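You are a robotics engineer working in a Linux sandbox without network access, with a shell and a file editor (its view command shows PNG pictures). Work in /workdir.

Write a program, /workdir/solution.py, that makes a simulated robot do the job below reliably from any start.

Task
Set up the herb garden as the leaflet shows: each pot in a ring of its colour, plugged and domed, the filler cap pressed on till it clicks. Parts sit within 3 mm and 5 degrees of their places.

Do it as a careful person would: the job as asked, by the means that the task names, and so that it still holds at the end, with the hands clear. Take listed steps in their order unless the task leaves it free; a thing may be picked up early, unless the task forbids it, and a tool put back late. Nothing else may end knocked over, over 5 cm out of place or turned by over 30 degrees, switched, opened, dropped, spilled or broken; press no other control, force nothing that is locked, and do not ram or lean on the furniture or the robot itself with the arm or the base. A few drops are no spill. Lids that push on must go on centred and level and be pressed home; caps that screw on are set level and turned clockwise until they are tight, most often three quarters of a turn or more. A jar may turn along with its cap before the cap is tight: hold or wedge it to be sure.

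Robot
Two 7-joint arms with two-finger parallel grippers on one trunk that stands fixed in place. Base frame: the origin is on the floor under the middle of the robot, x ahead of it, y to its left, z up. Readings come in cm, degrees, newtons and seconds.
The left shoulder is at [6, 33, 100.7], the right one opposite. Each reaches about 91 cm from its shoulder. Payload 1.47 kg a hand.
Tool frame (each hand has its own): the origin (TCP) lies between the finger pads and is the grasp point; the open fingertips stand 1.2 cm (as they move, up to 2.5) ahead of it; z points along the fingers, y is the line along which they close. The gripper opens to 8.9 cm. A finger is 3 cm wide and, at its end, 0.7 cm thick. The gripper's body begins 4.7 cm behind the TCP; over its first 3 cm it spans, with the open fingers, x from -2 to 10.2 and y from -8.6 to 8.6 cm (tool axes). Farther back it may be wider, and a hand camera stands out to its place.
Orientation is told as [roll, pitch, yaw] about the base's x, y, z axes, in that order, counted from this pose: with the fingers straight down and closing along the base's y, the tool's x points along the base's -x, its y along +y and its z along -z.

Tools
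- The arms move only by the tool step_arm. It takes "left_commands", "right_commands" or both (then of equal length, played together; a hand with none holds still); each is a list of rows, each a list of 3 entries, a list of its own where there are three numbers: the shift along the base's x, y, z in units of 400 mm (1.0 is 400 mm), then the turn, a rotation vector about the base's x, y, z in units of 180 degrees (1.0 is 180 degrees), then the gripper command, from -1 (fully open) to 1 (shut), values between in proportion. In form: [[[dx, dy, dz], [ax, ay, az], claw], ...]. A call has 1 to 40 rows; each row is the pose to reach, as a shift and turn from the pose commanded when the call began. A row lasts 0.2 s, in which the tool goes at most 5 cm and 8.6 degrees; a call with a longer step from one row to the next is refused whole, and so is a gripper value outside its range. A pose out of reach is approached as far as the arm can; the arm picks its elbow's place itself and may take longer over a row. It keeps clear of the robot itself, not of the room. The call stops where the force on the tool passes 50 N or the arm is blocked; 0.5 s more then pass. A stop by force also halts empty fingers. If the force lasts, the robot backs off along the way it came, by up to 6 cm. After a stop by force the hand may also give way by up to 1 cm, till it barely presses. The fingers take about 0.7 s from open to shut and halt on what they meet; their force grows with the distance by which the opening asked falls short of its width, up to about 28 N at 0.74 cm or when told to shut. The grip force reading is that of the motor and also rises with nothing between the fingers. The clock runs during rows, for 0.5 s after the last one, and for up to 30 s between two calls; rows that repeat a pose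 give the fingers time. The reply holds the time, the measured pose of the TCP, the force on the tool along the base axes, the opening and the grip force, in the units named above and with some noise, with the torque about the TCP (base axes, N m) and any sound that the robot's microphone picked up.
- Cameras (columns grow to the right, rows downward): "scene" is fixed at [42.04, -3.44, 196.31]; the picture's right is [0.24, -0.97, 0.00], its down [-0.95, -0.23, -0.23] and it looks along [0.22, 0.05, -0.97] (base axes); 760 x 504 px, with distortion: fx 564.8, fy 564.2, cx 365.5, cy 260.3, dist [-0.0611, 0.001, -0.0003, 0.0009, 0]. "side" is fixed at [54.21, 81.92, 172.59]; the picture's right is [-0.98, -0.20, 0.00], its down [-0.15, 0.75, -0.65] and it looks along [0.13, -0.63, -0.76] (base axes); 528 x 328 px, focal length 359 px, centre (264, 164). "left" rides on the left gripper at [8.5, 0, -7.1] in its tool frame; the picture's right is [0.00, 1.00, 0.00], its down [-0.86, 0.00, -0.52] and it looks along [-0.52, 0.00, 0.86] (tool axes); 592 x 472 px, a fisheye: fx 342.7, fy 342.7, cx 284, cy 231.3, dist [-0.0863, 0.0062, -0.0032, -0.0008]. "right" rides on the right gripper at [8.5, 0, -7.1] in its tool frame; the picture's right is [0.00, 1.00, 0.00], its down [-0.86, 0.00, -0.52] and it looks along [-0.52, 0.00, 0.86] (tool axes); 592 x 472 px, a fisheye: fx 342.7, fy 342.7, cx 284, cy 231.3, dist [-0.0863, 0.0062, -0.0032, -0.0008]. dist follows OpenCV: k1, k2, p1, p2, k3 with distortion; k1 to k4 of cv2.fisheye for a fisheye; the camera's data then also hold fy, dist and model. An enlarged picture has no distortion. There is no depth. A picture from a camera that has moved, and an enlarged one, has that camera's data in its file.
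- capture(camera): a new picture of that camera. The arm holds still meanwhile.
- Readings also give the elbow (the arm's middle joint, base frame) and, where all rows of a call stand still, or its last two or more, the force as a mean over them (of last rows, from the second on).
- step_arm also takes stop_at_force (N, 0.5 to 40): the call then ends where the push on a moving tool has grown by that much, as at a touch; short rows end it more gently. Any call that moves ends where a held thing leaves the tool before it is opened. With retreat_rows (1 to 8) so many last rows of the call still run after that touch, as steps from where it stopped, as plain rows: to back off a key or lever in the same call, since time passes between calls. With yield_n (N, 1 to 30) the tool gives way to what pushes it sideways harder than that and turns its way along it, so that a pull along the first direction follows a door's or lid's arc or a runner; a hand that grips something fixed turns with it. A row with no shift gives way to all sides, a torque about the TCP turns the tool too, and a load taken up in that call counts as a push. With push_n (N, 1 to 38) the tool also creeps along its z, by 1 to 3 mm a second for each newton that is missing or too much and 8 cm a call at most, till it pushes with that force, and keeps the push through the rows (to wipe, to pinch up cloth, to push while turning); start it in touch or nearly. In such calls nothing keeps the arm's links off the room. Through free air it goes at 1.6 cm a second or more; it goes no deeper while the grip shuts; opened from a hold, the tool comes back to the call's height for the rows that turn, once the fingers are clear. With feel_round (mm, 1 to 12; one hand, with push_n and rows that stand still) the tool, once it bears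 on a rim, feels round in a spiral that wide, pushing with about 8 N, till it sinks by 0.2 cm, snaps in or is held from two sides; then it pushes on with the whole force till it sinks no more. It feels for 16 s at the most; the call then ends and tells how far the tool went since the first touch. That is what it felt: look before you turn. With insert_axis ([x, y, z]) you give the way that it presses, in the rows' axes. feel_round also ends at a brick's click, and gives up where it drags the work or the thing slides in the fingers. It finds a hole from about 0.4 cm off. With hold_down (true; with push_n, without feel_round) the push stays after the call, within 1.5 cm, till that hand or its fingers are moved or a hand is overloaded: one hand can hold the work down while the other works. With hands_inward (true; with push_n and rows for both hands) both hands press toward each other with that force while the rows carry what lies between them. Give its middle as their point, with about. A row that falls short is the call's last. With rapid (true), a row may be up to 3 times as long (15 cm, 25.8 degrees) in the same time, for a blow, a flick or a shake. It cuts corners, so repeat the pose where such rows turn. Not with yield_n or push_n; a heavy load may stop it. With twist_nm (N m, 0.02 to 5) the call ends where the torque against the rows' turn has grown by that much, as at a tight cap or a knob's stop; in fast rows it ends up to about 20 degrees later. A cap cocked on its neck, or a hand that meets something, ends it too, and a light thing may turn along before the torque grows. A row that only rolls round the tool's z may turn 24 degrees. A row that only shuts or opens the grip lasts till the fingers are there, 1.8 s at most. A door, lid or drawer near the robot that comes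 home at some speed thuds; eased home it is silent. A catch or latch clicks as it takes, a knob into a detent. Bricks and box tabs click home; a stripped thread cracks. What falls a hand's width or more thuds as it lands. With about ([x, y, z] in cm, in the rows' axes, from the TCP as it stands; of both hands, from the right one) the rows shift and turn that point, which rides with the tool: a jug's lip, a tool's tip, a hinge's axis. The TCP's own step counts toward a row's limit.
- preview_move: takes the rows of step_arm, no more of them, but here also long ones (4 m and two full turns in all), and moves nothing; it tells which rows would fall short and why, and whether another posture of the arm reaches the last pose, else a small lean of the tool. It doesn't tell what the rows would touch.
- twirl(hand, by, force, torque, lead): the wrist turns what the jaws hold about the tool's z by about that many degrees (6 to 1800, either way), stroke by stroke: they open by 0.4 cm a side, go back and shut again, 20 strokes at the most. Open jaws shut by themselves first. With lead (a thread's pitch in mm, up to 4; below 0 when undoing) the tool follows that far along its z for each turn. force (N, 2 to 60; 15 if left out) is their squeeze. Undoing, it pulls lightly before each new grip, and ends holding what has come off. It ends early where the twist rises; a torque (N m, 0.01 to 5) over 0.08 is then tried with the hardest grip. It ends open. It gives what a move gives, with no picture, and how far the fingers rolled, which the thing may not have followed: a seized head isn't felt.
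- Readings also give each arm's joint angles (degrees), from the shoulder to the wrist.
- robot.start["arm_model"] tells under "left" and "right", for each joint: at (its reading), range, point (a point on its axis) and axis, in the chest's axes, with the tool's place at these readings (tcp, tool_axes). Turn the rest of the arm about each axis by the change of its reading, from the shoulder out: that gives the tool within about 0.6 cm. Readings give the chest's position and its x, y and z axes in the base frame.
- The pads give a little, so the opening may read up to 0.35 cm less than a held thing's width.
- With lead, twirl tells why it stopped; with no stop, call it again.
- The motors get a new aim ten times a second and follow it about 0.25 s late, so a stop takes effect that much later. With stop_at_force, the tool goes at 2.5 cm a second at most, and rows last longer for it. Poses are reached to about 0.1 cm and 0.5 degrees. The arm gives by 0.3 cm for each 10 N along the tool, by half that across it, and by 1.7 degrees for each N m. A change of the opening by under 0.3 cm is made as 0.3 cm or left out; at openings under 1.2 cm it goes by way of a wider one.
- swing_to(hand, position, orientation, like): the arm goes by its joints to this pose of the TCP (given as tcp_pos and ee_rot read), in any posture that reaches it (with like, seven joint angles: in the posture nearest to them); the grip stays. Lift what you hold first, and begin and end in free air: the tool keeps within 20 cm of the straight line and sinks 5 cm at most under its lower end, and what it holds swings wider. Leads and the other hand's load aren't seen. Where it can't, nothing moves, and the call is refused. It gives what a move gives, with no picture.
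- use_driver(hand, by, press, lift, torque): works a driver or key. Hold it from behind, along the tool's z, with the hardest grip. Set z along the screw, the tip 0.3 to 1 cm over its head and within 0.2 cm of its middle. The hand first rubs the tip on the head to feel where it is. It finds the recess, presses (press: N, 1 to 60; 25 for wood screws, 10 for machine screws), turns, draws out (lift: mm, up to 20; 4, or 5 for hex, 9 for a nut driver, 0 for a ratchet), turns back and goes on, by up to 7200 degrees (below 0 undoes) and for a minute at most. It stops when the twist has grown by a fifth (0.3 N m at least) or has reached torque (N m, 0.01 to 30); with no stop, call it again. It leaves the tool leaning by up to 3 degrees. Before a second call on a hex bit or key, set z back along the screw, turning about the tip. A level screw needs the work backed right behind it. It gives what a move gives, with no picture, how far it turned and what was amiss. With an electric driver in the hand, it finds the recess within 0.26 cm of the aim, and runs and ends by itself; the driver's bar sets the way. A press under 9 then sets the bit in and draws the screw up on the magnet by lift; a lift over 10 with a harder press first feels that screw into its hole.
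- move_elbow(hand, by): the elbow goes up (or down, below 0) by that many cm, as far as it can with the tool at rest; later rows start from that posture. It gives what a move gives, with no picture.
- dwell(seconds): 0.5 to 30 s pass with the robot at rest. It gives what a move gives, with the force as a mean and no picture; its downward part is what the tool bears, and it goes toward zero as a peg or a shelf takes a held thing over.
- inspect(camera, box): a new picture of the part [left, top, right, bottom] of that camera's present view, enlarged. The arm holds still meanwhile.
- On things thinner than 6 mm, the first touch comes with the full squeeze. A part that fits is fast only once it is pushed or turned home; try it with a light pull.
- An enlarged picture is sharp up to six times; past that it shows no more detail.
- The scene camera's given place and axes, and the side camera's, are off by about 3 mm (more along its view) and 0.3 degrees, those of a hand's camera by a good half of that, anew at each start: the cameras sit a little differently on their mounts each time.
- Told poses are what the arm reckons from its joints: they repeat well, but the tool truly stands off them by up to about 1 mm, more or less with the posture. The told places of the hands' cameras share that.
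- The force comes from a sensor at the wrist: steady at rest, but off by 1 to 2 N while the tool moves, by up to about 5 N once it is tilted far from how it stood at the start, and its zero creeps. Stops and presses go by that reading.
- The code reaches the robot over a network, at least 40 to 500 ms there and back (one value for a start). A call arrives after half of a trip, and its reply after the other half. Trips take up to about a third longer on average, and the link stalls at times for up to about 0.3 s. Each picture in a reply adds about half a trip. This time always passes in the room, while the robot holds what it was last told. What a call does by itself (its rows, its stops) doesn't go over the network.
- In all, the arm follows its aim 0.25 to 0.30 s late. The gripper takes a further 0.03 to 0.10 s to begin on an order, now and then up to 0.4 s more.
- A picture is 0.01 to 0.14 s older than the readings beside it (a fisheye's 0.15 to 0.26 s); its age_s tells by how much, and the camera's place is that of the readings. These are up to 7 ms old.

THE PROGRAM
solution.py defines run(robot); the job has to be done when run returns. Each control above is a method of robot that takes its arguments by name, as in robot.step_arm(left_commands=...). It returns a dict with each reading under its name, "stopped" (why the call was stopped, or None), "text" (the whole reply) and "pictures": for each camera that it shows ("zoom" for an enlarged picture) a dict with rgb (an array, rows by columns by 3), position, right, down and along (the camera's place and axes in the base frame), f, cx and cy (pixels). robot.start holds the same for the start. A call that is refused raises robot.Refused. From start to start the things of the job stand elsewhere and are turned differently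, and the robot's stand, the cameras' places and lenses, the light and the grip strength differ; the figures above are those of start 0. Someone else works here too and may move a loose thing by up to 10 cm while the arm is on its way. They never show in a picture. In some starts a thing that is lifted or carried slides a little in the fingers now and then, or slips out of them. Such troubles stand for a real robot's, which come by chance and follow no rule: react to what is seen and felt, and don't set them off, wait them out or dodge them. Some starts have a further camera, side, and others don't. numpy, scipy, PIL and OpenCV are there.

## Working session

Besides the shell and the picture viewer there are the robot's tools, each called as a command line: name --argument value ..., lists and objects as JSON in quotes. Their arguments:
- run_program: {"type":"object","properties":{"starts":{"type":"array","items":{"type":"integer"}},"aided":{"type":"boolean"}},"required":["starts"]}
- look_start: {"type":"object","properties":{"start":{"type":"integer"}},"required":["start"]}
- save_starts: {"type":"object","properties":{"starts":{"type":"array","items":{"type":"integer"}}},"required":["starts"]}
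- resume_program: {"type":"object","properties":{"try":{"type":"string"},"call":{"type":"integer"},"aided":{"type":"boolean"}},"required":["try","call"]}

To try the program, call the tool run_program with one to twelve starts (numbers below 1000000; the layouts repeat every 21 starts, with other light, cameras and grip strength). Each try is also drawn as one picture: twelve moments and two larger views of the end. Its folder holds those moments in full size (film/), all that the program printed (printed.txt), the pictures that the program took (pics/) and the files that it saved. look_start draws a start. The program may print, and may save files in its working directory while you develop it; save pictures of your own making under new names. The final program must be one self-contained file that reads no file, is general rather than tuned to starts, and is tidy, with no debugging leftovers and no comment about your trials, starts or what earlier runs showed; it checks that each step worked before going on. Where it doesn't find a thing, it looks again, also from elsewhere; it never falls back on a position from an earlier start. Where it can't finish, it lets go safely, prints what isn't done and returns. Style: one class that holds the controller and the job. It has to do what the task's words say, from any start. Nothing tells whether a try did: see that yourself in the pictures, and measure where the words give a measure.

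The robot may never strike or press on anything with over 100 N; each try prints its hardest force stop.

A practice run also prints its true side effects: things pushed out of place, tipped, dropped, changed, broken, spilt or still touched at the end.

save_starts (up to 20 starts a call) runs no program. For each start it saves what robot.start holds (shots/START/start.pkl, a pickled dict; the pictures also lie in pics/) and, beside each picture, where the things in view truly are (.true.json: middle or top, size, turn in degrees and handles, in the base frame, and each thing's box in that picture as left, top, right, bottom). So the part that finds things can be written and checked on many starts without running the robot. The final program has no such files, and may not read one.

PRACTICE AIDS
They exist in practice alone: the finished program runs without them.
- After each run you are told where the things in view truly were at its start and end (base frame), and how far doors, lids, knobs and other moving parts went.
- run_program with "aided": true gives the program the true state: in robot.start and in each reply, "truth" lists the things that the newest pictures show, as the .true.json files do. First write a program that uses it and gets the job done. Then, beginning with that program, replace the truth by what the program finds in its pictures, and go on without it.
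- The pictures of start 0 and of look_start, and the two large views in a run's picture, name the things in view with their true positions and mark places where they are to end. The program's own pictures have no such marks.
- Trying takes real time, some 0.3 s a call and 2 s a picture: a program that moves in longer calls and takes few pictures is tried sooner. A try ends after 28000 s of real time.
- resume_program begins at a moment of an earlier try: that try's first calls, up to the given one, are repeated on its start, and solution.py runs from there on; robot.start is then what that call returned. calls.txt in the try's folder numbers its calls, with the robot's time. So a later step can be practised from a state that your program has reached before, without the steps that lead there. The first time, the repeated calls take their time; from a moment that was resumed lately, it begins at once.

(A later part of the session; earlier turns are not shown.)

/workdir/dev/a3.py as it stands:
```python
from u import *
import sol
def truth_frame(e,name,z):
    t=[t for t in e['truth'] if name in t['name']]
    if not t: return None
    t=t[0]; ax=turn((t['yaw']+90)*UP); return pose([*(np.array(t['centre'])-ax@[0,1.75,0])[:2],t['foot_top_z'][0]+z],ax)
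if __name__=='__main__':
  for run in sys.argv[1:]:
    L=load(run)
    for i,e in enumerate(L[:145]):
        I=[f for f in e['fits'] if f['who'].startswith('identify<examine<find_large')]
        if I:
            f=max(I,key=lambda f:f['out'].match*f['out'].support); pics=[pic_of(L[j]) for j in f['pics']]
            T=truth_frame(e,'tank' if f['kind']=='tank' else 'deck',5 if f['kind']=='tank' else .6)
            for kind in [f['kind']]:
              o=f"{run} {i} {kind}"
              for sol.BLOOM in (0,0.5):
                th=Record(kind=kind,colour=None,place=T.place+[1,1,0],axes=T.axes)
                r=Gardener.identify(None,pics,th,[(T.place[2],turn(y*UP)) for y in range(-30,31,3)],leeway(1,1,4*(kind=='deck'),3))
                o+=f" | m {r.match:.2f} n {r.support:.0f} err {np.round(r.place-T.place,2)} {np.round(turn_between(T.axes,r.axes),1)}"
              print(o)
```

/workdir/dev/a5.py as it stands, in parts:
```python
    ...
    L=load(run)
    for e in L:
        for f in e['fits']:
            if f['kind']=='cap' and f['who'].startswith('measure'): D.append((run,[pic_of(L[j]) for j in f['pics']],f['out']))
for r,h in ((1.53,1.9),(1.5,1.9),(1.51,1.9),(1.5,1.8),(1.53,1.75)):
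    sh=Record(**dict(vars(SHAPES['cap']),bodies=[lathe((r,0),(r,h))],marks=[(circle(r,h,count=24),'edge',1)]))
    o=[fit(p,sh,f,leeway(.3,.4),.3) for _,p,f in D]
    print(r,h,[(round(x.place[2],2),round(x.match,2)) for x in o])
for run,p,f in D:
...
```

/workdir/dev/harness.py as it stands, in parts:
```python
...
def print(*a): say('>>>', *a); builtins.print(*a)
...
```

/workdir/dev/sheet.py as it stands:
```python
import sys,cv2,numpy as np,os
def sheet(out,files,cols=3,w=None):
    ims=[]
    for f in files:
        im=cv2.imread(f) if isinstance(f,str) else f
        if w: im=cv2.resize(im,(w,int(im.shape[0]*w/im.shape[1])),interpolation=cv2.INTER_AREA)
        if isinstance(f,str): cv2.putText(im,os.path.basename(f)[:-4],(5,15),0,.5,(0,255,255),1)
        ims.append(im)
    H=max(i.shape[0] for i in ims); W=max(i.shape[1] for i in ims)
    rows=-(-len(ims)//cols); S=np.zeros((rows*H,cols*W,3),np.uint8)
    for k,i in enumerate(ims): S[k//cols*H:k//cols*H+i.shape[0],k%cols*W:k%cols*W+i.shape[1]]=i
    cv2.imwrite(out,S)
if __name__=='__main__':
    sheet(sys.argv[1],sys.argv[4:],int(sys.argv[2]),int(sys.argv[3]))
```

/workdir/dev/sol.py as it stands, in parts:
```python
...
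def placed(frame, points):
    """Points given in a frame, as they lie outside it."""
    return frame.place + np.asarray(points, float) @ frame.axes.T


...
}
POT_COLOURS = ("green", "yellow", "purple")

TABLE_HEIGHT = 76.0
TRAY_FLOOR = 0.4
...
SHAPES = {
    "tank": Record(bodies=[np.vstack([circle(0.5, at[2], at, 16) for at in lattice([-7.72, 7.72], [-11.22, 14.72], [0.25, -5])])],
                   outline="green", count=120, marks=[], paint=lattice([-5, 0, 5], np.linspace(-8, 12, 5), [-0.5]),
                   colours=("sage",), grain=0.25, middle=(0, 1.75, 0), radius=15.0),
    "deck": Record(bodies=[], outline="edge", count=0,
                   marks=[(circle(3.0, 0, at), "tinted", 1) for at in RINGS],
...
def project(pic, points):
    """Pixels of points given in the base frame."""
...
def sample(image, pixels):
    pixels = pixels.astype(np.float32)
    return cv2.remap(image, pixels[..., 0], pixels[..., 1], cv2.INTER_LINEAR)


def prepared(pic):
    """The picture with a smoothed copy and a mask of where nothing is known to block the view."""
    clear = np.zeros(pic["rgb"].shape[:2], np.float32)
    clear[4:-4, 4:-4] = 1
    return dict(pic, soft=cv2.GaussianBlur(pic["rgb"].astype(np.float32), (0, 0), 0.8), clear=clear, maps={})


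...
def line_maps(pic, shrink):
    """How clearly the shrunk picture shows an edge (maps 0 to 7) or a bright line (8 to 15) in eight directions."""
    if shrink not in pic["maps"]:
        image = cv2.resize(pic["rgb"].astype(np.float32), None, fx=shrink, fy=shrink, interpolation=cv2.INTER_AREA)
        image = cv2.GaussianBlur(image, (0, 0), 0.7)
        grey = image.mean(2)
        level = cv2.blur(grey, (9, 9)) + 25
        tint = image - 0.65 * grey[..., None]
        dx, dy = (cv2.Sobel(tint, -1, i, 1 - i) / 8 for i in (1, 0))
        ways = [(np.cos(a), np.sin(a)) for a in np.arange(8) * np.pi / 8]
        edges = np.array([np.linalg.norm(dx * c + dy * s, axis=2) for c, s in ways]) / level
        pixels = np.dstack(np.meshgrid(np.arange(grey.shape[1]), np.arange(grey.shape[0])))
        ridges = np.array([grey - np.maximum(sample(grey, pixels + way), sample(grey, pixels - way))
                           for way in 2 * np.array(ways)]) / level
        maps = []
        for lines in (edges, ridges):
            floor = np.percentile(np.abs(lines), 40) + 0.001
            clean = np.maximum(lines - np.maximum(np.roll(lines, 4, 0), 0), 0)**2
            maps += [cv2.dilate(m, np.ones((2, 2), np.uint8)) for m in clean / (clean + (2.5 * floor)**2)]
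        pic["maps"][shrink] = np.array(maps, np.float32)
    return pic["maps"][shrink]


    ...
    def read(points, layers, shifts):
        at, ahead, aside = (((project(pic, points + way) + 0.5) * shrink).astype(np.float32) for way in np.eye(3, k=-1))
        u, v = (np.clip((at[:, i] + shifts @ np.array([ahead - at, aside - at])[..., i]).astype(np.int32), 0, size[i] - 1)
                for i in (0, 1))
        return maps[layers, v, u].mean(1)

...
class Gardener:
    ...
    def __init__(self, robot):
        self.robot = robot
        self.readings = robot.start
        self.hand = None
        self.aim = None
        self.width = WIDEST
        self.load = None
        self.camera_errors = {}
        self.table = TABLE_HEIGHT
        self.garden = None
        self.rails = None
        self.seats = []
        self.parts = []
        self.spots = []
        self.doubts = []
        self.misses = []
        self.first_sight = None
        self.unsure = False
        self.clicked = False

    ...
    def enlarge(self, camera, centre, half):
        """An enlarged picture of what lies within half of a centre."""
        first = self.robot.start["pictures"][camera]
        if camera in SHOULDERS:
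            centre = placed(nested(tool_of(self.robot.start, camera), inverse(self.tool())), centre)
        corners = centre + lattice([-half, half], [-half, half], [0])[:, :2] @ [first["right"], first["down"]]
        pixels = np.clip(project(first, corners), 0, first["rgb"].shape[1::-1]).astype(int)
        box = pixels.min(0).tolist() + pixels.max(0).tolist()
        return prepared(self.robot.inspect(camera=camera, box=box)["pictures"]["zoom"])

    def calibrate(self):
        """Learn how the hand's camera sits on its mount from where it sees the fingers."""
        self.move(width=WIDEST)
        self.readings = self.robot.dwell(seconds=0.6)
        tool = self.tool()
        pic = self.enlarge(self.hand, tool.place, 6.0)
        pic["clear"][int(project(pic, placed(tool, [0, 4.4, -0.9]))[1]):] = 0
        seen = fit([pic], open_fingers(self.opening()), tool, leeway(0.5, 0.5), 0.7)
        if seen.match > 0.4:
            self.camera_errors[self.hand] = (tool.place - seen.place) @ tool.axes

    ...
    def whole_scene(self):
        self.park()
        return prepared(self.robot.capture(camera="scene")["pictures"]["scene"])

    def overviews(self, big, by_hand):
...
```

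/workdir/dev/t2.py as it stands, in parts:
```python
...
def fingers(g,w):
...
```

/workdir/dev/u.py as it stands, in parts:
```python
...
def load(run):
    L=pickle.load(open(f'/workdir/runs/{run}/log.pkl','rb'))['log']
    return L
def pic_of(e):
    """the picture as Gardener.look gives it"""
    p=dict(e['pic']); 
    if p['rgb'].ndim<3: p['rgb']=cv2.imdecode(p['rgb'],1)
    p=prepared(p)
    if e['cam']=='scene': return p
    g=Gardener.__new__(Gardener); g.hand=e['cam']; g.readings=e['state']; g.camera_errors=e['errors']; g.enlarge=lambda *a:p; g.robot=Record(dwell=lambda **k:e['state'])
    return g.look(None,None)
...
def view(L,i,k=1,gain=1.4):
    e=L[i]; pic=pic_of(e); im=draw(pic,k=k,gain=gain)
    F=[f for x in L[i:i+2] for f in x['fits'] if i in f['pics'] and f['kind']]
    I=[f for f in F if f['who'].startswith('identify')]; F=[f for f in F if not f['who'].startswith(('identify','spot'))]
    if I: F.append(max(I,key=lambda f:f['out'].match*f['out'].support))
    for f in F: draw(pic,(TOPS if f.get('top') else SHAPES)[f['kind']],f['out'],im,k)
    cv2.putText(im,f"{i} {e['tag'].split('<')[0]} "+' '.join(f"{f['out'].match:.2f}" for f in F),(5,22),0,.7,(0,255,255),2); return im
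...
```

View /workdir/v/a.png

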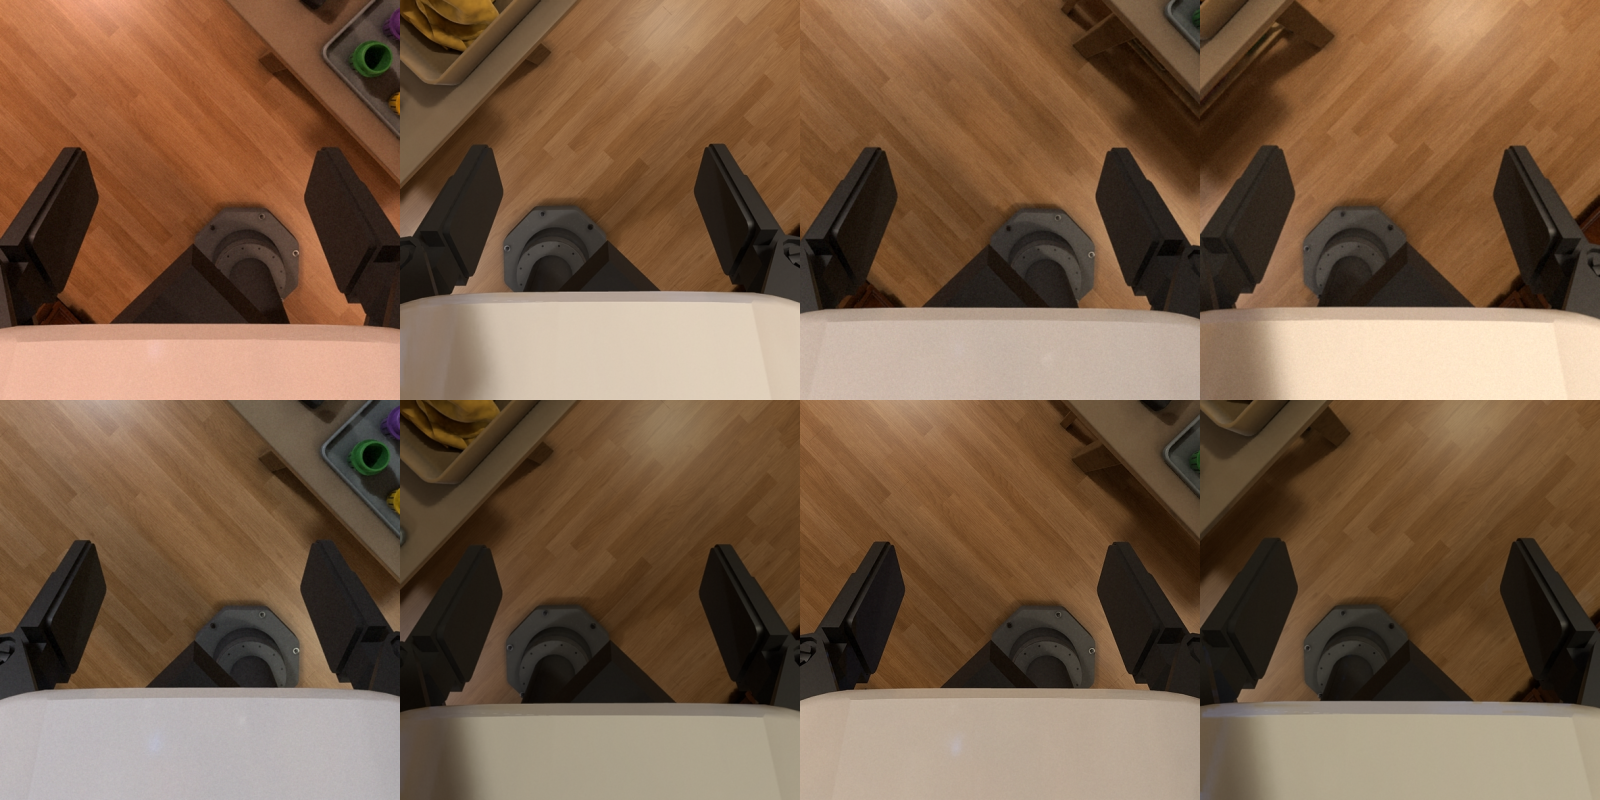

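```bash
cd /workdir/dev && python3 - <<'E'
s=open('sol.py').read()
def rep(a,b,n=1):
    global s
    assert s.count(a)==n,(a,s.count(a)); s=s.replace(a,b)
rep('''POT_COLOURS = ("green", "yellow", "purple")
''','''POT_COLOURS = ("green", "yellow", "purple")
WHITE = np.array([1.09, 1.0, 0.9])  # in the room's warm light
''')
rep('''def prepared(pic):
    """The picture with a smoothed copy and a mask of where nothing is known to block the view."""
    clear = np.zeros(pic["rgb"].shape[:2], np.float32)
    clear[4:-4, 4:-4] = 1
    return dict(pic, soft=cv2.GaussianBlur(pic["rgb"].astype(np.float32), (0, 0), 0.8), clear=clear, maps={})
''','''def colour_gains(image, share):
    """Factors that take out a camera's colour cast, given that the palest share of an image shows white things."""
    pixels = image[image.max(2) < 250] + 1.0
    if len(pixels) < 100:
        return np.ones(3)
    white = pixels[pixels[:, 2] >= np.quantile(pixels[:, 2], 1 - share)]
    return WHITE / np.median(white / white[:, 1:2], 0)


def prepared(pic, gains):
    """The picture in its true colours, with a smoothed copy and a mask of where nothing is known to block the view."""
    rgb = (pic["rgb"] * gains).astype(np.float32)
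    clear = np.zeros(rgb.shape[:2], np.float32)
    clear[4:-4, 4:-4] = 1
    return dict(pic, rgb=rgb, soft=cv2.GaussianBlur(rgb, (0, 0), 0.8), clear=clear, maps={})
''')
rep('''cv2.resize(pic["rgb"].astype(np.float32), None,''','''cv2.resize(pic["rgb"], None,''')
rep('''        self.camera_errors = {}
''','''        self.camera_errors = {}
        self.gains = {}
''')
rep('''        return prepared(self.robot.inspect(camera=camera, box=box)["pictures"]["zoom"])
''','''        return prepared(self.robot.inspect(camera=camera, box=box)["pictures"]["zoom"], self.gains.get(camera, 1))
''')
rep('''        """Learn how the hand's camera sits on its mount from where it sees the fingers."""''',
'''        """Learn the camera's colour cast from the gripper's white body, and how it sits on its mount from the fingers."""''')
rep('''        pic["clear"][int(project(pic, placed(tool, [0, 4.4, -0.9]))[1]):] = 0
''','''        self.gains.setdefault(self.hand, colour_gains(pic["rgb"][-len(pic["rgb"]) // 14:], 1.0))
        pic["clear"][int(project(pic, placed(tool, [0, 4.4, -0.9]))[1]):] = 0
''')
rep('''        return prepared(self.robot.capture(camera="scene")["pictures"]["scene"])
''','''        pic = self.robot.capture(camera="scene")["pictures"]["scene"]
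        return prepared(pic, self.gains.setdefault("scene", colour_gains(pic["rgb"], 0.015)))
''')
open('sol.py','w').write(s)
s=open('u.py').read()
rep('''['log']
    return L''','''['log']
    G={}
    for e in L:
        if e['cam'] not in G:
            im=cv2.imdecode(e['pic']['rgb'],1); G[e['cam']]=colour_gains(im,.015) if e['cam']=='scene' else colour_gains(im[-len(im)//14:],1.)
        e['gains']=G[e['cam']]
    return L''')
rep("p=prepared(p)","p=prepared(p,e['gains'])")
open('u.py','w').write(s)
E
cat > a9.py <<'E'
from a3 import *
# colour margins after balancing
def hs(p,pts):
    px=project(p,pts); ok=sample(p['clear'],px[None])[0]>.99
    c=sample(p['soft'],px[None])[0][ok]
    return cv2.cvtColor(c[None],cv2.COLOR_RGB2HSV)[0] if len(c) else np.zeros((0,3))
for run in sorted(glob.glob('/workdir/runs/01[45]_start*')):
    run=run.split('/')[-1]; L=load(run); D={}
    for i,e in enumerate(L):
        I=[f for f in e['fits'] if f['who'].startswith('identify')]
        if e['cam']=='scene':
            if i<4 and e['truth']:
                T=truth_frame(e,'tank',5); D.setdefault(('scene','tank'),[]).append(hs(pic_of(e),placed(T,SHAPES['tank'].paint)))
            continue
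        if run=='015_start9' and 3<i<6: 
            T=truth_frame(e,'tank',5); D.setdefault((e['cam'],'tank'),[]).append(hs(pic_of(e),placed(T,SHAPES['tank'].paint)))
        if not I: continue
        f=max(I,key=lambda f:f['out'].match*f['out'].support)
        if f['out'].match<.6 or f['kind'] in ('garden','pot','deck'): continue
        D.setdefault((e['cam'],f['kind']),[]).append(hs(pic_of(e),placed(f['out'],SHAPES[f['kind']].paint)))
    print(run,{c:np.round(g,2).tolist() for c,g in {e['cam']:e['gains'] for e in L}.items()})
    print('    ',' | '.join(f"{k[0][0]} {k[1]} h {np.percentile(np.vstack(v)[:,0],[10,90]).round(0).astype(int)} s {np.percentile(np.vstack(v)[:,1],[10,90]).round(2)}" for k,v in sorted(D.items())))
E
python3 a9.py
```

```text
014_start10 {'left': [0.99, 1.0, 0.98], 'right': [0.95, 1.0, 1.06], 'scene': [0.88, 1.0, 1.08]}
     l tank h [74 80] s [0.32 0.38] | r cap h [212 216] s [0.39 0.69] | s tank h [ 91 103] s [0.27 0.33]
014_start2 {'left': [1.03, 1.0, 0.95], 'right': [1.04, 1.0, 1.01], 'scene': [1.05, 1.0, 0.98]}
     l cap h [206 212] s [0.33 0.65] | l tank h [77 87] s [0.31 0.37] | r cap h [213 217] s [0.36 0.66] | s tank h [79 89] s [0.27 0.33]
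014_start5 {'left': [1.03, 1.0, 0.93], 'right': [1.07, 1.0, 0.98], 'scene': [0.98, 1.0, 0.98]}
     l tank h [80 87] s [0.31 0.37] | r cap h [212 217] s [0.36 0.68] | s tank h [ 98 109] s [0.25 0.32]
014_start8 {'left': [0.97, 1.0, 0.96], 'right': [0.95, 1.0, 1.06], 'scene': [0.97, 1.0, 1.04]}
     l tank h [72 81] s [0.33 0.38] | r cap h [212 216] s [0.36 0.67] | s tank h [81 88] s [0.26 0.32]
015_start10 {'left': [0.99, 1.0, 0.98], 'right': [0.95, 1.0, 1.06], 'scene': [0.88, 1.0, 1.08]}
     l dome h [43 55] s [0.12 0.2 ] | l plug h [25 29] s [0.47 0.52] | l tank h [74 80] s [0.32 0.39] | r cap h [212 217] s [0.39 0.68] | r dome h [ 52 149] s [0.05 0.09] | s tank h [ 91 103] s [0.27 0.33]
015_start17 {'left': [1.06, 1.0, 0.89], 'right': [1.03, 1.0, 1.04], 'scene': [1.04, 1.0, 0.97]}
     l dome h [52 66] s [0.14 0.2 ] | l plug h [27 31] s [0.45 0.49] | l tank h [75 85] s [0.33 0.38] | r cap h [212 218] s [0.38 0.7 ] | r dome h [36 60] s [0.05 0.12] | s tank h [77 93] s [0.28 0.33]
015_start5 {'left': [1.03, 1.0, 0.93], 'right': [1.07, 1.0, 0.98], 'scene': [0.98, 1.0, 0.98]}
     l dome h [51 68] s [0.12 0.15] | l plug h [25 30] s [0.45 0.5 ] | l tank h [81 88] s [0.32 0.37] | r cap h [211 217] s [0.37 0.69] | r dome h [38 55] s [0.09 0.11] | s tank h [ 97 109] s [0.25 0.32]
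015_start6 {'left': [0.99, 1.0, 1.01], 'right': [1.02, 1.0, 1.05], 'scene': [0.99, 1.0, 1.08]}
     l dome h [47 59] s [0.12 0.19] | l plug h [26 30] s [0.45 0.5 ] | l tank h [76 83] s [0.32 0.37] | r cap h [211 216] s [0.37 0.69] | r dome h [44 59] s [0.07 0.13] | s tank h [82 89] s [0.28 0.33]
015_start7 {'left': [0.98, 1.0, 0.94], 'right': [1.05, 1.0, 1.0], 'scene': [1.01, 1.0, 0.98]}
     l dome h [40 43] s [0.27 0.31] | l plug h [27 30] s [0.44 0.49] | l tank h [75 84] s [0.32 0.39] | r cap h [212 219] s [0.35 0.68] | r dome h [32 50] s [0.06 0.12] | s tank h [83 91] s [0.26 0.32]
015_start9 {'left': [0.84, 1.0, 1.04], 'right': [1.01, 1.0, 1.0], 'scene': [0.96, 1.0, 1.0]}
     l tank h [72 81] s [0.32 0.38] | s tank h [79 89] s [0.27 0.32]
```

```bash
cd /workdir && python3 - <<'E'
import re,glob,collections,numpy as np
D=collections.defaultdict(list)
for f in sorted(glob.glob('runs/015_start*/log.txt')):
    if 'start9' in f: continue
    for l in open(f):
        m=re.match(r'\s+fit (\w+)<(\w+)\S* (\w+) m ([\d.]+) n (\d+)',l)
        if m: D[(m[1],m[2],m[3])].append(float(m[4]))
        m=re.match(r'== identify \S+ (\w+) m ([\d.]+)',l)
        if m: D[('identify','',m[1])].append(float(m[2]))
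for k,v in sorted(D.items()): print(k,len(v),np.sort(v)[:5],np.median(v))
E
sed -n 415,470p runs/015_start5/log.txt | sed -E 's/ q \[[^]]*\]//' | cut -c1-190
```

```text
('calibrate', 'park', 'None') 10 [0.72 0.74 0.74 0.75 0.76] 0.76
('identify', '', 'cap') 5 [0.93 0.96 0.99 0.99 1.  ] 0.99
('identify', '', 'deck') 10 [0.94 0.94 0.97 0.97 0.98] 0.98
('identify', '', 'dome') 31 [0.63 0.63 0.65 0.66 0.66] 0.72
('identify', '', 'garden') 21 [0.79 0.8  0.8  0.83 0.84] 0.87
('identify', '', 'plug') 31 [0.91 0.92 0.93 0.97 0.97] 0.98
('identify', '', 'pot') 30 [0.9  0.9  0.91 0.91 0.91] 0.93
('identify', '', 'tank') 5 [0.92 0.98 0.99 1.   1.  ] 0.99
('measure', 'fill', 'cap') 5 [0.99 0.99 0.99 1.   1.  ] 0.99
('measure', 'fill', 'dome') 30 [0.63 0.66 0.66 0.67 0.67] 0.72
('measure', 'fill', 'plug') 31 [0.92 0.92 0.93 0.97 0.98] 0.98
('measure', 'fill', 'pot') 30 [0.9  0.9  0.9  0.91 0.91] 0.93
('refit_garden', 'insert', 'garden') 95 [0.5  0.62 0.62 0.65 0.66] 0.84
('refit_hold', 'insert', 'cap') 5 [0.37 0.52 0.87 0.91 0.97] 0.87
('refit_hold', 'insert', 'dome') 30 [0.4  0.43 0.44 0.45 0.45] 0.555
('refit_hold', 'insert', 'plug') 30 [0.61 0.64 0.68 0.68 0.69] 0.74
('refit_hold', 'insert', 'pot') 30 [0.51 0.69 0.8  0.8  0.81] 0.9
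('refit_hold', 'seat_deck', 'deck') 5 [0.95 0.95 0.96 1.   1.  ] 0.96
('sits', 'fill', 'cap') 5 [1. 1. 1. 1. 1.] 1.0
('sits', 'fill', 'dome') 30 [0.79 0.83 0.83 0.83 0.83] 0.96
('sits', 'fill', 'plug') 30 [0.75 0.88 0.89 0.9  0.9 ] 0.95
('sits', 'fill', 'pot') 30 [0.79 0.79 0.79 0.79 0.79] 0.825
('sits', 'review', 'dome') 60 [0.67 0.67 0.69 0.71 0.71] 0.85
('sits', 'review', 'plug') 34 [0.76 0.78 0.79 0.79 0.8 ] 0.845
('sits', 'review', 'pot') 32 [0.84 0.84 0.86 0.86 0.86] 0.93
    fit refit_hold<insert<fill plug m 0.69 n 49 moved [0.05, -0.02, -0.09] [-0.1, -0.6, -0.0] err [0.11, 0.11] dz -0.21 truetilt 0
  insert<fill<attempt l [72.27, 15.03, 89.98] w 3.13 5.4 F [0.2, 0.2, 0.3] t 355.7   
        held err [0.07, 0.13] dz -0.19 truetilt 0
  lower<insert<fill l [72.27, 15.11, 85.38] w 3.13 6.2 F [-0.1, 0.4, 1.3] t 359.1 STOP stopped in row 14 (left hand): the force on the tool changed by as much as   
        held err [0.08, 0.12] dz -0.19 truetilt 0
== lower [0.0s] dz -0.07
  release<insert<fill l [72.27, 15.11, 85.36] w 3.97 0.1 F [-0.3, 0.5, 0.5] t 360.3   
  release<insert<fill l [72.22, 15.08, 91.39] w 3.97 0.0 F [-0.2, 0.4, 0.3] t 361.9   
  PIC 65 fill<attempt<fill_seats left
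    fit sits<fill<attempt plug m 0.95 n 38 moved [-0.06, -0.01, 0.02] [0.0, 0.0, 0.0] err [0.14, 0.03] dz 0.00 truetilt 0
== sits [0.0s] plug True
== fill [1.1s] brown plug True

  travel<look_from<look_twice l [51.8, 12.26, 91.35] w 8.88 0.1 F [-0.2, 0.4, 0.5] t 365.4   
  PIC 66 fill<attempt<fill_seats left
  travel<look_from<look_twice l [59.2, 8.88, 91.36] w 8.88 0.1 F [-0.4, 0.4, 0.3] t 367.9   
  PIC 67 fill<attempt<fill_seats left
== identify [0.0s] plug m 0.99 n 190 [62.18, 7.59, 76.33] lean 0.2 err [0.09, 0.08] dz -0.07 truetilt 0
    fit measure<fill<attempt plug m 0.99 n 190 moved [0.0, -0.01, -0.0] [0.0, 0.0, 0.0] err [0.09, 0.08] dz -0.07 truetilt 0
== choose [0.5s] plug left cost 0.05 az/tilt [(-20, 30), (-20, 30)] to [80.3, 7.6, 78.6] lean 0
  travel<take<fill l [61.98, 7.62, 90.36] w 4.72 0.1 F [0.1, 0.4, 0.5] t 370.9   
  travel<take<fill l [61.99, 7.68, 86.14] w 4.72 0.0 F [0.0, 0.3, 0.4] t 372.0   
  take<fill<attempt l [61.97, 7.63, 83.07] w 4.72 0.0 F [-0.1, 0.5, 0.2] t 374.2   
  take<fill<attempt l [61.97, 7.63, 83.08] w 2.83 0.1 F [-0.3, 0.4, 0.1] t 375.4   
  take<fill<attempt l [61.97, 7.63, 83.08] w 4.72 0.0 F [-0.2, 0.3, 0.2] t 376.8   
>>> Looking again: the fingers missed the plug.
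  travel<look_from<look_twice l [61.97, 7.6, 90.33] w 4.72 0.0 F [0.1, 0.3, 0.5] t 378.0   
  travel<look_from<look_twice l [65.84, 16.05, 106.67] w 8.84 0.0 F [0.1, 0.4, 0.2] t 380.0   
  PIC 68 find_large<review<attempt left
  travel<look_from<look_twice l [73.5, 13.83, 106.54] w 8.84 0.2 F [0.3, 0.3, 0.3] t 382.6   
  PIC 69 find_large<review<attempt left
== identify [0.1s] garden m 0.91 n 653 [76.42, 11.29, 81.02] lean 0.0 err [0.12, 0.04] dz 0.02 truetilt 0 dyaw 0.1
    fit sits<review<attempt pot m 0.87 n 140 moved [0.08, 0.03, -0.1] [0.0, 0.0, 0.0] err [0.11, 0.08] dz -0.08 truetilt 0
== sits [0.0s] pot True
    fit sits<review<attempt pot m 0.90 n 144 moved [0.01, -0.01, -0.16] [0.0, 0.0, 0.0] err [0.14, 0.02] dz -0.13 truetilt 0
== sits [0.0s] pot True
    fit sits<review<attempt plug m 0.90 n 72 moved [0.06, -0.11, -0.05] [0.0, 0.0, 0.0] err [0.05, 0.04] dz -0.08 truetilt 0
== sits [0.0s] plug True
    fit sits<review<attempt plug m 0.80 n 64 moved [0.05, 0.04, -0.04] [0.0, 0.0, 0.0] err [0.14, 0.07] dz -0.07 truetilt 0
== sits [0.0s] plug True
    fit sits<review<attempt plug m 0.80 n 64 moved [0.01, 0.03, -0.04] [0.0, 0.0, 0.0] err [0.13, 0.08] dz -0.07 truetilt 0
== sits [0.0s] plug True
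    fit sits<review<attempt plug m 0.90 n 72 moved [-0.05, 0.02, -0.06] [0.0, 0.0, 0.0] err [0.16, 0.05] dz -0.09 truetilt 0
== sits [0.0s] plug True
  swing<park<overviews l [34.41, 62.5, 107.67] w 8.84 0.0 F [-0.2, 0.4, 0.4] t 386.4   
  PIC 70 overviews<survey<attempt scene
  PIC 71 overviews<survey<attempt scene
  PIC 72 overviews<survey<attempt scene
  PIC 73 overviews<survey<attempt scene
  PIC 74 overviews<survey<attempt scene
  PIC 75 overviews<survey<attempt scene
  PIC 76 overviews<survey<attempt scene
  PIC 77 overviews<survey<attempt scene
  PIC 78 overviews<survey<attempt scene
  PIC 79 overviews<survey<attempt scene
  PIC 80 overviews<survey<attempt scene
```

```bash
cd /workdir && grep -n -E 'fit calibrate' runs/01[45]*/log.txt | cut -c1-150; sed -n 755,785p runs/015_start17/log.txt | sed -E 's/ q \[[^]]*\]//' | cut -c1-190
```

```text
runs/014_start10/log.txt:4:    fit calibrate<park<run None m 0.80 n 90 moved [-0.22, 0.04, -0.01] [0.0, 0.0, 0.0] 
runs/014_start10/log.txt:10:    fit calibrate<park<run None m 0.79 n 92 moved [0.16, 0.13, 0.06] [0.0, 0.0, 0.0] 
runs/014_start2/log.txt:4:    fit calibrate<park<run None m 0.72 n 80 moved [-0.1, -0.17, 0.03] [0.0, 0.0, 0.0] 
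runs/014_start2/log.txt:8:    fit calibrate<park<run None m 0.79 n 89 moved [-0.15, 0.01, 0.04] [0.0, 0.0, 0.0] 
runs/014_start5/log.txt:4:    fit calibrate<park<run None m 0.76 n 93 moved [-0.05, 0.04, -0.21] [0.0, 0.0, 0.0] 
runs/014_start5/log.txt:8:    fit calibrate<park<run None m 0.76 n 92 moved [0.08, 0.06, -0.08] [0.0, 0.0, 0.0] 
runs/014_start8/log.txt:4:    fit calibrate<park<run None m 0.80 n 93 moved [-0.02, 0.05, 0.11] [0.0, 0.0, 0.0] 
runs/014_start8/log.txt:8:    fit calibrate<park<run None m 0.77 n 88 moved [0.14, 0.16, 0.14] [0.0, 0.0, 0.0] 
runs/015_start10/log.txt:4:    fit calibrate<park<run None m 0.80 n 90 moved [-0.22, 0.04, -0.01] [0.0, 0.0, 0.0] 
runs/015_start10/log.txt:10:    fit calibrate<park<run None m 0.79 n 92 moved [0.16, 0.12, 0.07] [0.0, 0.0, 0.0] 
runs/015_start17/log.txt:4:    fit calibrate<park<run None m 0.72 n 94 moved [0.06, 0.13, -0.33] [0.0, 0.0, 0.0] 
runs/015_start17/log.txt:8:    fit calibrate<park<run None m 0.74 n 89 moved [0.11, 0.08, -0.07] [0.0, 0.0, 0.0] 
runs/015_start5/log.txt:4:    fit calibrate<park<run None m 0.76 n 93 moved [-0.05, 0.04, -0.21] [0.0, 0.0, 0.0] 
runs/015_start5/log.txt:8:    fit calibrate<park<run None m 0.76 n 91 moved [0.09, 0.05, -0.07] [0.0, 0.0, 0.0] 
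runs/015_start6/log.txt:4:    fit calibrate<park<run None m 0.77 n 97 moved [0.1, -0.06, -0.36] [0.0, 0.0, 0.0] 
runs/015_start6/log.txt:8:    fit calibrate<park<run None m 0.97 n 120 moved [0.14, -0.23, 0.24] [0.0, 0.0, 0.0] 
runs/015_start7/log.txt:4:    fit calibrate<park<run None m 0.75 n 89 moved [0.04, -0.05, 0.02] [0.0, 0.0, 0.0] 
runs/015_start7/log.txt:8:    fit calibrate<park<run None m 0.74 n 82 moved [-0.02, 0.04, 0.17] [0.0, 0.0, 0.0] 
runs/015_start9/log.txt:4:    fit calibrate<park<run None m 0.86 n 95 moved [-0.03, 0.05, 0.47] [0.0, 0.0, 0.0] 
runs/015_start9/log.txt:8:    fit calibrate<park<run None m 0.77 n 96 moved [-0.03, 0.01, -0.37] [0.0, 0.0, 0.0] 
        held 
  lower<insert<fill r [72.13, 1.79, 84.82] w 3.07 18.3 F [-1.0, 0.8, -0.2] t 749.7 STOP stopped in row 5 (right hand): the force on the tool changed by as much as   
        held 
== lower [0.0s] dz 0.52
  insert<fill<attempt r [72.08, 1.81, 85.6] w 3.07 18.7 F [-0.9, 0.7, -0.1] t 750.9   
        held 
  insert<fill<attempt r [72.14, 1.73, 85.6] w 3.07 18.6 F [-0.9, 0.9, -0.2] t 752.2   
        held 
  lower<insert<fill r [72.15, 1.77, 84.71] w 3.07 18.6 F [-0.5, 0.9, -0.5] t 753.9 STOP stopped in row 5 (right hand): the force on the tool changed by as much as   
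        held 
== lower [0.0s] dz 0.41
  insert<fill<attempt r [72.18, 1.7, 85.65] w 3.07 18.2 F [-0.8, 0.8, -0.2] t 755.1   
        held 
  insert<fill<attempt r [72.19, 1.7, 85.65] w 3.07 18.2 F [-0.9, 0.9, -0.2] t 756.3   
        held 
  lower<insert<fill r [72.21, 1.73, 84.88] w 3.07 18.8 F [-0.9, 0.6, 0.6] t 758.1 STOP stopped in row 5 (right hand): the force on the tool changed by as much as   
        held 
== lower [0.0s] dz 0.58
  insert<fill<attempt r [72.32, 1.71, 85.57] w 3.07 18.2 F [-1.1, 0.9, -0.1] t 759.3   
        held 
  insert<fill<attempt r [72.37, 1.78, 85.51] w 3.07 18.5 F [-0.8, 0.7, -0.1] t 760.5   
        held 
  lower<insert<fill r [72.36, 1.85, 84.86] w 3.07 18.7 F [-0.8, 0.7, 0.5] t 762.1 STOP stopped in row 4 (right hand): the force on the tool changed by as much as   
        held 
== lower [0.0s] dz 0.56
  insert<fill<attempt r [72.33, 1.79, 85.58] w 3.07 18.5 F [-1.0, 1.0, 0.0] t 763.3   
        held 
  insert<fill<attempt r [72.26, 1.86, 85.59] w 3.07 18.7 F [-0.8, 0.9, 0.1] t 764.6   
        held 
  lower<insert<fill r [72.32, 1.87, 84.83] w 3.07 18.5 F [-0.6, 0.9, 0.7] t 766.2 STOP stopped in row 4 (right hand): the force on the tool changed by as much as   
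        held 
```

```bash
cd /workdir && grep -n -B3 -E 'fit refit_hold.* (cap|dome) m 0\.[34]|fit refit_hold.* cap m 0\.5' runs/015*/log.txt | grep -E 'PIC|refit_hold' | cut -c1-200
```

```text
runs/015_start10/log.txt-594-  PIC 86 insert<fill<attempt left
runs/015_start10/log.txt:596:    fit refit_hold<insert<fill dome m 0.45 n 44 moved [0.05, 0.0, 0.07] [-0.0, 0.2, 0.0] err [0.04, -0.05] dz 0.04 truetilt 0
runs/015_start17/log.txt-690-  PIC 98 insert<fill<attempt right
runs/015_start17/log.txt:692:    fit refit_hold<insert<fill dome m 0.40 n 40 moved [0.02, 0.01, -0.04] [0.4, -0.5, -0.0] true: none near
runs/015_start17/log.txt-744-  PIC 104 insert<fill<attempt right
runs/015_start17/log.txt:746:    fit refit_hold<insert<fill cap m 0.37 n 20 moved [-0.01, -0.03, -0.01] [-0.0, 0.0, -0.0] 
runs/015_start5/log.txt-745-  PIC 114 insert<fill<attempt right
runs/015_start5/log.txt:747:    fit refit_hold<insert<fill dome m 0.45 n 45 moved [-0.0, 0.0, -0.05] [0.4, -0.4, -0.0] true: none near
runs/015_start6/log.txt-623-  PIC 90 insert<fill<attempt right
runs/015_start6/log.txt:625:    fit refit_hold<insert<fill dome m 0.43 n 44 moved [0.07, 0.03, -0.16] [0.2, -1.4, 0.0] err [-0.06, 0.06] dz -0.12 truetilt 0
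runs/015_start6/log.txt-687-  PIC 98 insert<fill<attempt right
runs/015_start6/log.txt:689:    fit refit_hold<insert<fill dome m 0.45 n 45 moved [-0.07, -0.04, -0.03] [-0.2, 0.0, 0.0] true: none near
runs/015_start6/log.txt-743-  PIC 104 insert<fill<attempt right
runs/015_start6/log.txt:745:    fit refit_hold<insert<fill cap m 0.52 n 28 moved [-0.03, -0.07, 0.0] [0.2, -0.1, -0.0] 
runs/015_start7/log.txt-600-  PIC 86 insert<fill<attempt right
runs/015_start7/log.txt:602:    fit refit_hold<insert<fill dome m 0.47 n 47 moved [0.02, 0.01, 0.01] [0.1, -0.0, -0.0] err [0.08, 0.1] dz 0.01 truetilt 0
runs/015_start7/log.txt-696-  PIC 98 insert<fill<attempt right
runs/015_start7/log.txt:698:    fit refit_hold<insert<fill dome m 0.44 n 44 moved [0.01, 0.0, -0.08] [-0.2, 0.1, 0.0] true: none near
```

```bash
cd /workdir/dev && cat > a10.py <<'E'
from u import *
ims=[]
for run,i in (('015_start17',98),('015_start6',90),('015_start17',104),('015_start6',104)):
    L=load(run); im=view(L,i,k=2,gain=1.2); h,w=im.shape[:2]; ims.append(im[h//5:-h//5,w//5:-w//5])
sheet('/workdir/v/a.png',ims,2,750)
E
python3 a10.py
```

```text
(no output)
```

View /workdir/v/a.png

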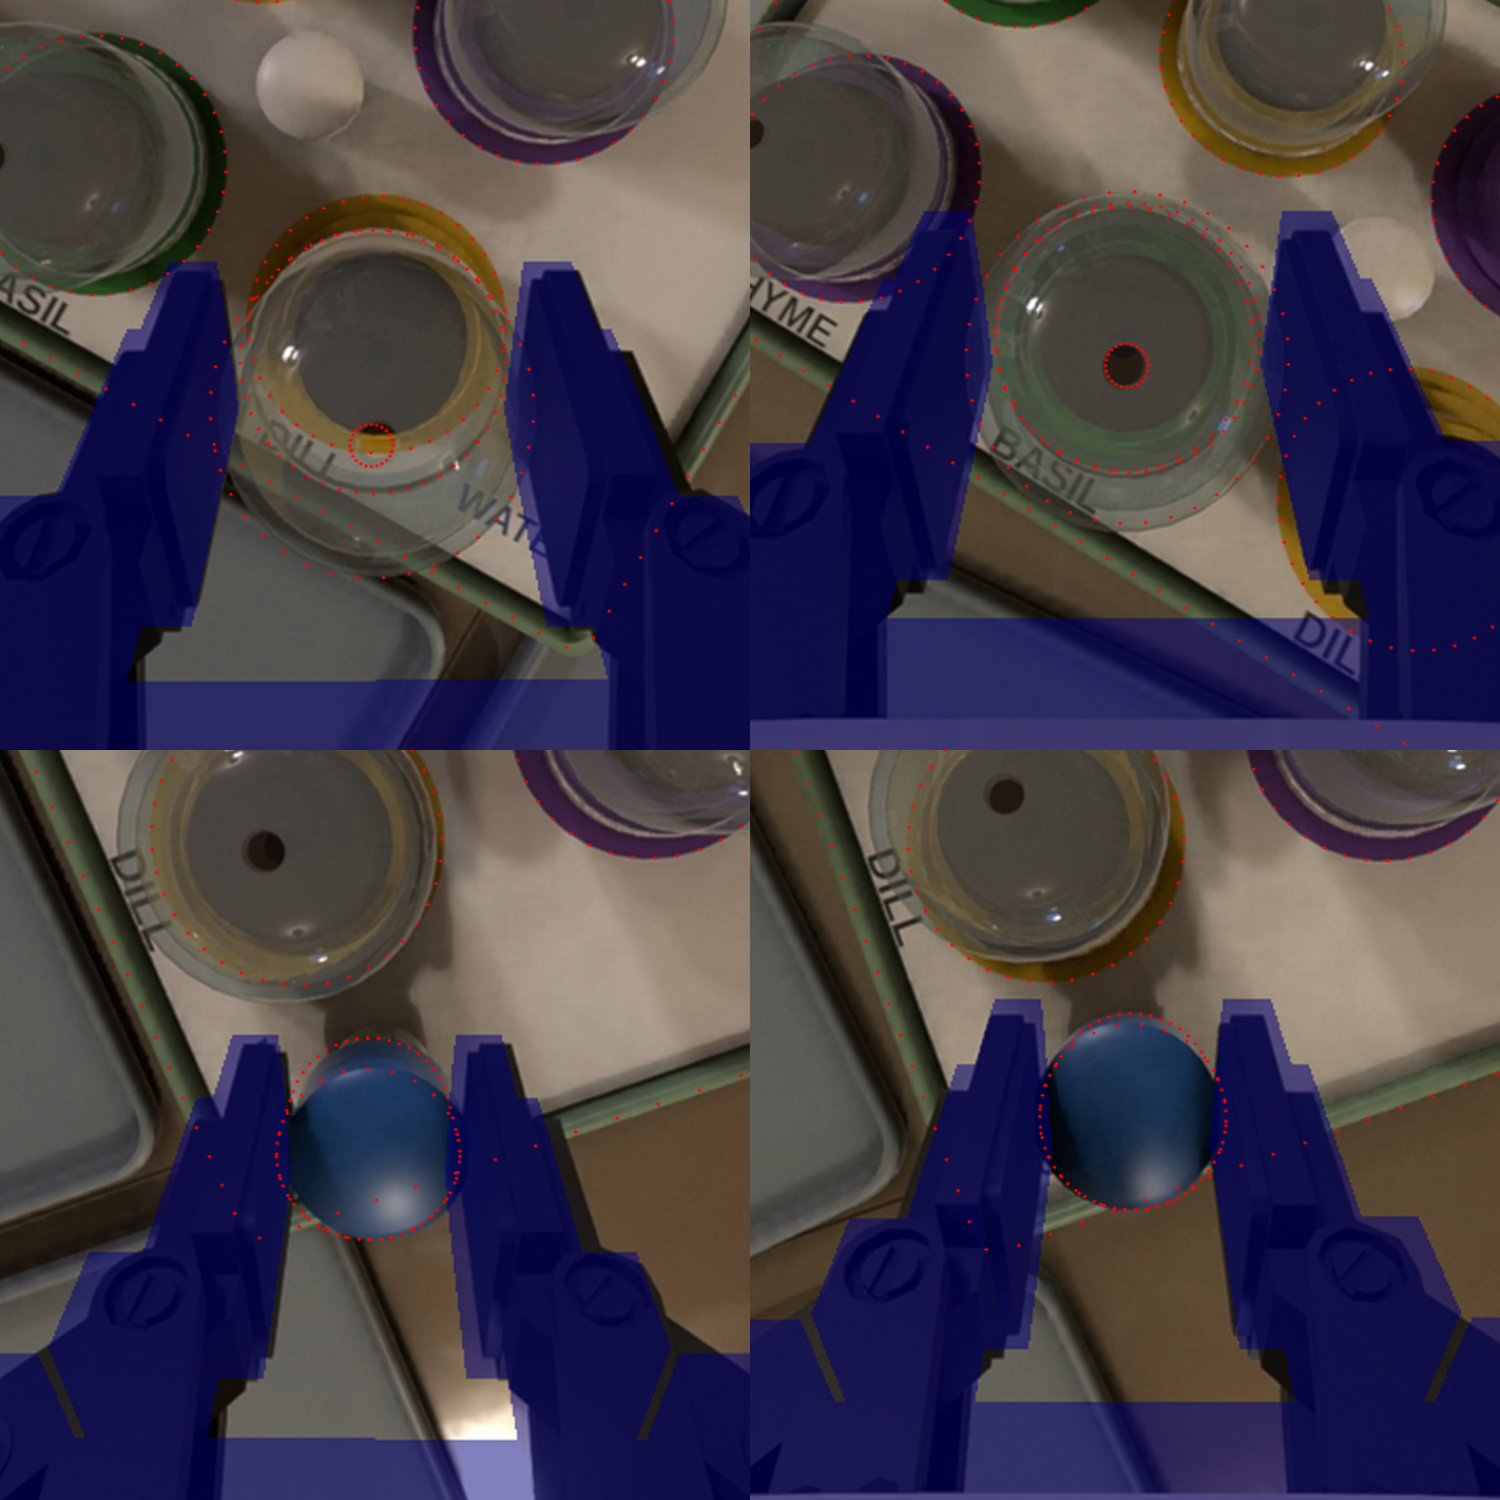

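```bash
cd /workdir && grep -l -E 'left the tool|slipped' runs/*/log.txt runs/*/printed.txt runs/*/calls.txt 2>/dev/null; f=$(grep -l -E 'left the tool|slipped' runs/*/log.txt | head -1); grep -n -B8 -A6 -E 'left the tool|slipped' $f | sed -E 's/ q \[[^]]*\]//' | cut -c1-220 | head -60
```

```text
runs/009_start7/log.txt
105-tov l [63.79 38.3  88.29] err [-0.07  0.04 -0.08] [ 0.   0.1 -0.4] w 5.92 0.1 F [-0.5, 0.2, 0.0] [-16  15  10 122  19  21 -38] t 134.5  
106-   == hover ('purple net pot', array([0., 0.]), np.float64(0.0), [76.4, 80.7], 0, -86.0)
107-pre l [63.79 38.3  85.29] err [ 0.    0.02 -0.  ] [ 0.   0.  -0.4] w 5.92 0.1 F [-0.4, 0.2, -0.3] [-17  18  11 123  20  17 -40] t 136.2  
108-down l [63.79 38.3  82.29] err [-0.07  0.06  0.02] [ 0.   0.  -0.4] w 5.92 0.1 F [-0.6, 0.1, -0.1] [-18  22  12 124  21  12 -42] t 138.4  
109-grip l [63.79 38.3  82.29] err [-0.11  0.07 -0.03] [ 0.   0.1 -0.3] w 4.17 8.2 F [-0.4, 0.1, -0.3] [-18  22  12 124  21  12 -42] t 139.8  
110-lift l [63.79 38.3  85.29] err [-0.09  0.05 -0.06] [ 0.   0.1 -0.4] w 4.17 8.3 F [-0.2, 0.2, 0.0] [-17  18  11 123  20  17 -40] t 141.1  
111-      rel [-0.02  0.02  0.03] 0 [63.8 38.3 79.4]
112-   == lifted ([63.8, 38.3, 81.5], [79.4, 83.7], 0)
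113:carry^ l [63.79 38.3  91.19] err [-0.07  0.03 -0.  ] [ 0.1 -0.1 -0.3] w 3.81 0.2 F [-0.3, -0.1, -0.2] [-16  12   9 121  17  25 -36] t 142.7 stopped in row 2 (left hand): the held thing left the tool; the commanded po
114:   SOUND {'heard': 'thud'} : [0.0, 0.02, 100.69] | chest axes: [[1.0, 0.0, 0.0], [0.0, 1.0, 0.0], [0.0, 0.0, 1.0]] | heard: thud | stopped in row 2 (left hand): the held thing left the tool; the commanded pose is now
115-      rel [ 5.84 10.64 -9.83] 96 [69.7 48.9 75.5]
116:!!! ODD stopped in row 2 (left hand): the held thing left the tool; the commanded pose is now the measured one
117-dwell l [63.72 38.33 91.19] err [ 0.    0.   -0.01] [0. 0. 0.] w 3.81 0.1 F [-0.6, -0.3, 0.0] [-16  12   9 121  17  25 -36] t 145.6  
118-      rel [10.04 13.04 -9.32] 17 [73.9 51.3 76. ]
119-up l [63.72 38.33 97.19] err [-0.03  0.01 -0.02] [0. 0. 0.] w 8.89 0.1 F [-0.1, -0.1, 0.0] [-16   6   8 117  15  34 -33] t 147.6  
120-up l [ 59.72  38.33 102.  ] err [-0.04  0.06 -0.02] [-0.  -0.   0.1] w 8.89 0.1 F [-0.1, -0.3, -0.3] [-16  -4   8 121  16  41 -34] t 149.6  
121-swing l [ 34.  62. 108.] err [-0.11  0.02  0.05] [ 0.1 -0.2  0.1] w 8.89 0.0 F [-0.1, -0.1, -0.3] [-46 -38   0 143   0  45   0] t 151.5  
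122-LOST [('purple net pot', [73.9, 51.3, 78.9], 17), ('purple net pot', [80.0, 2.3, 80.3], 0)]
```

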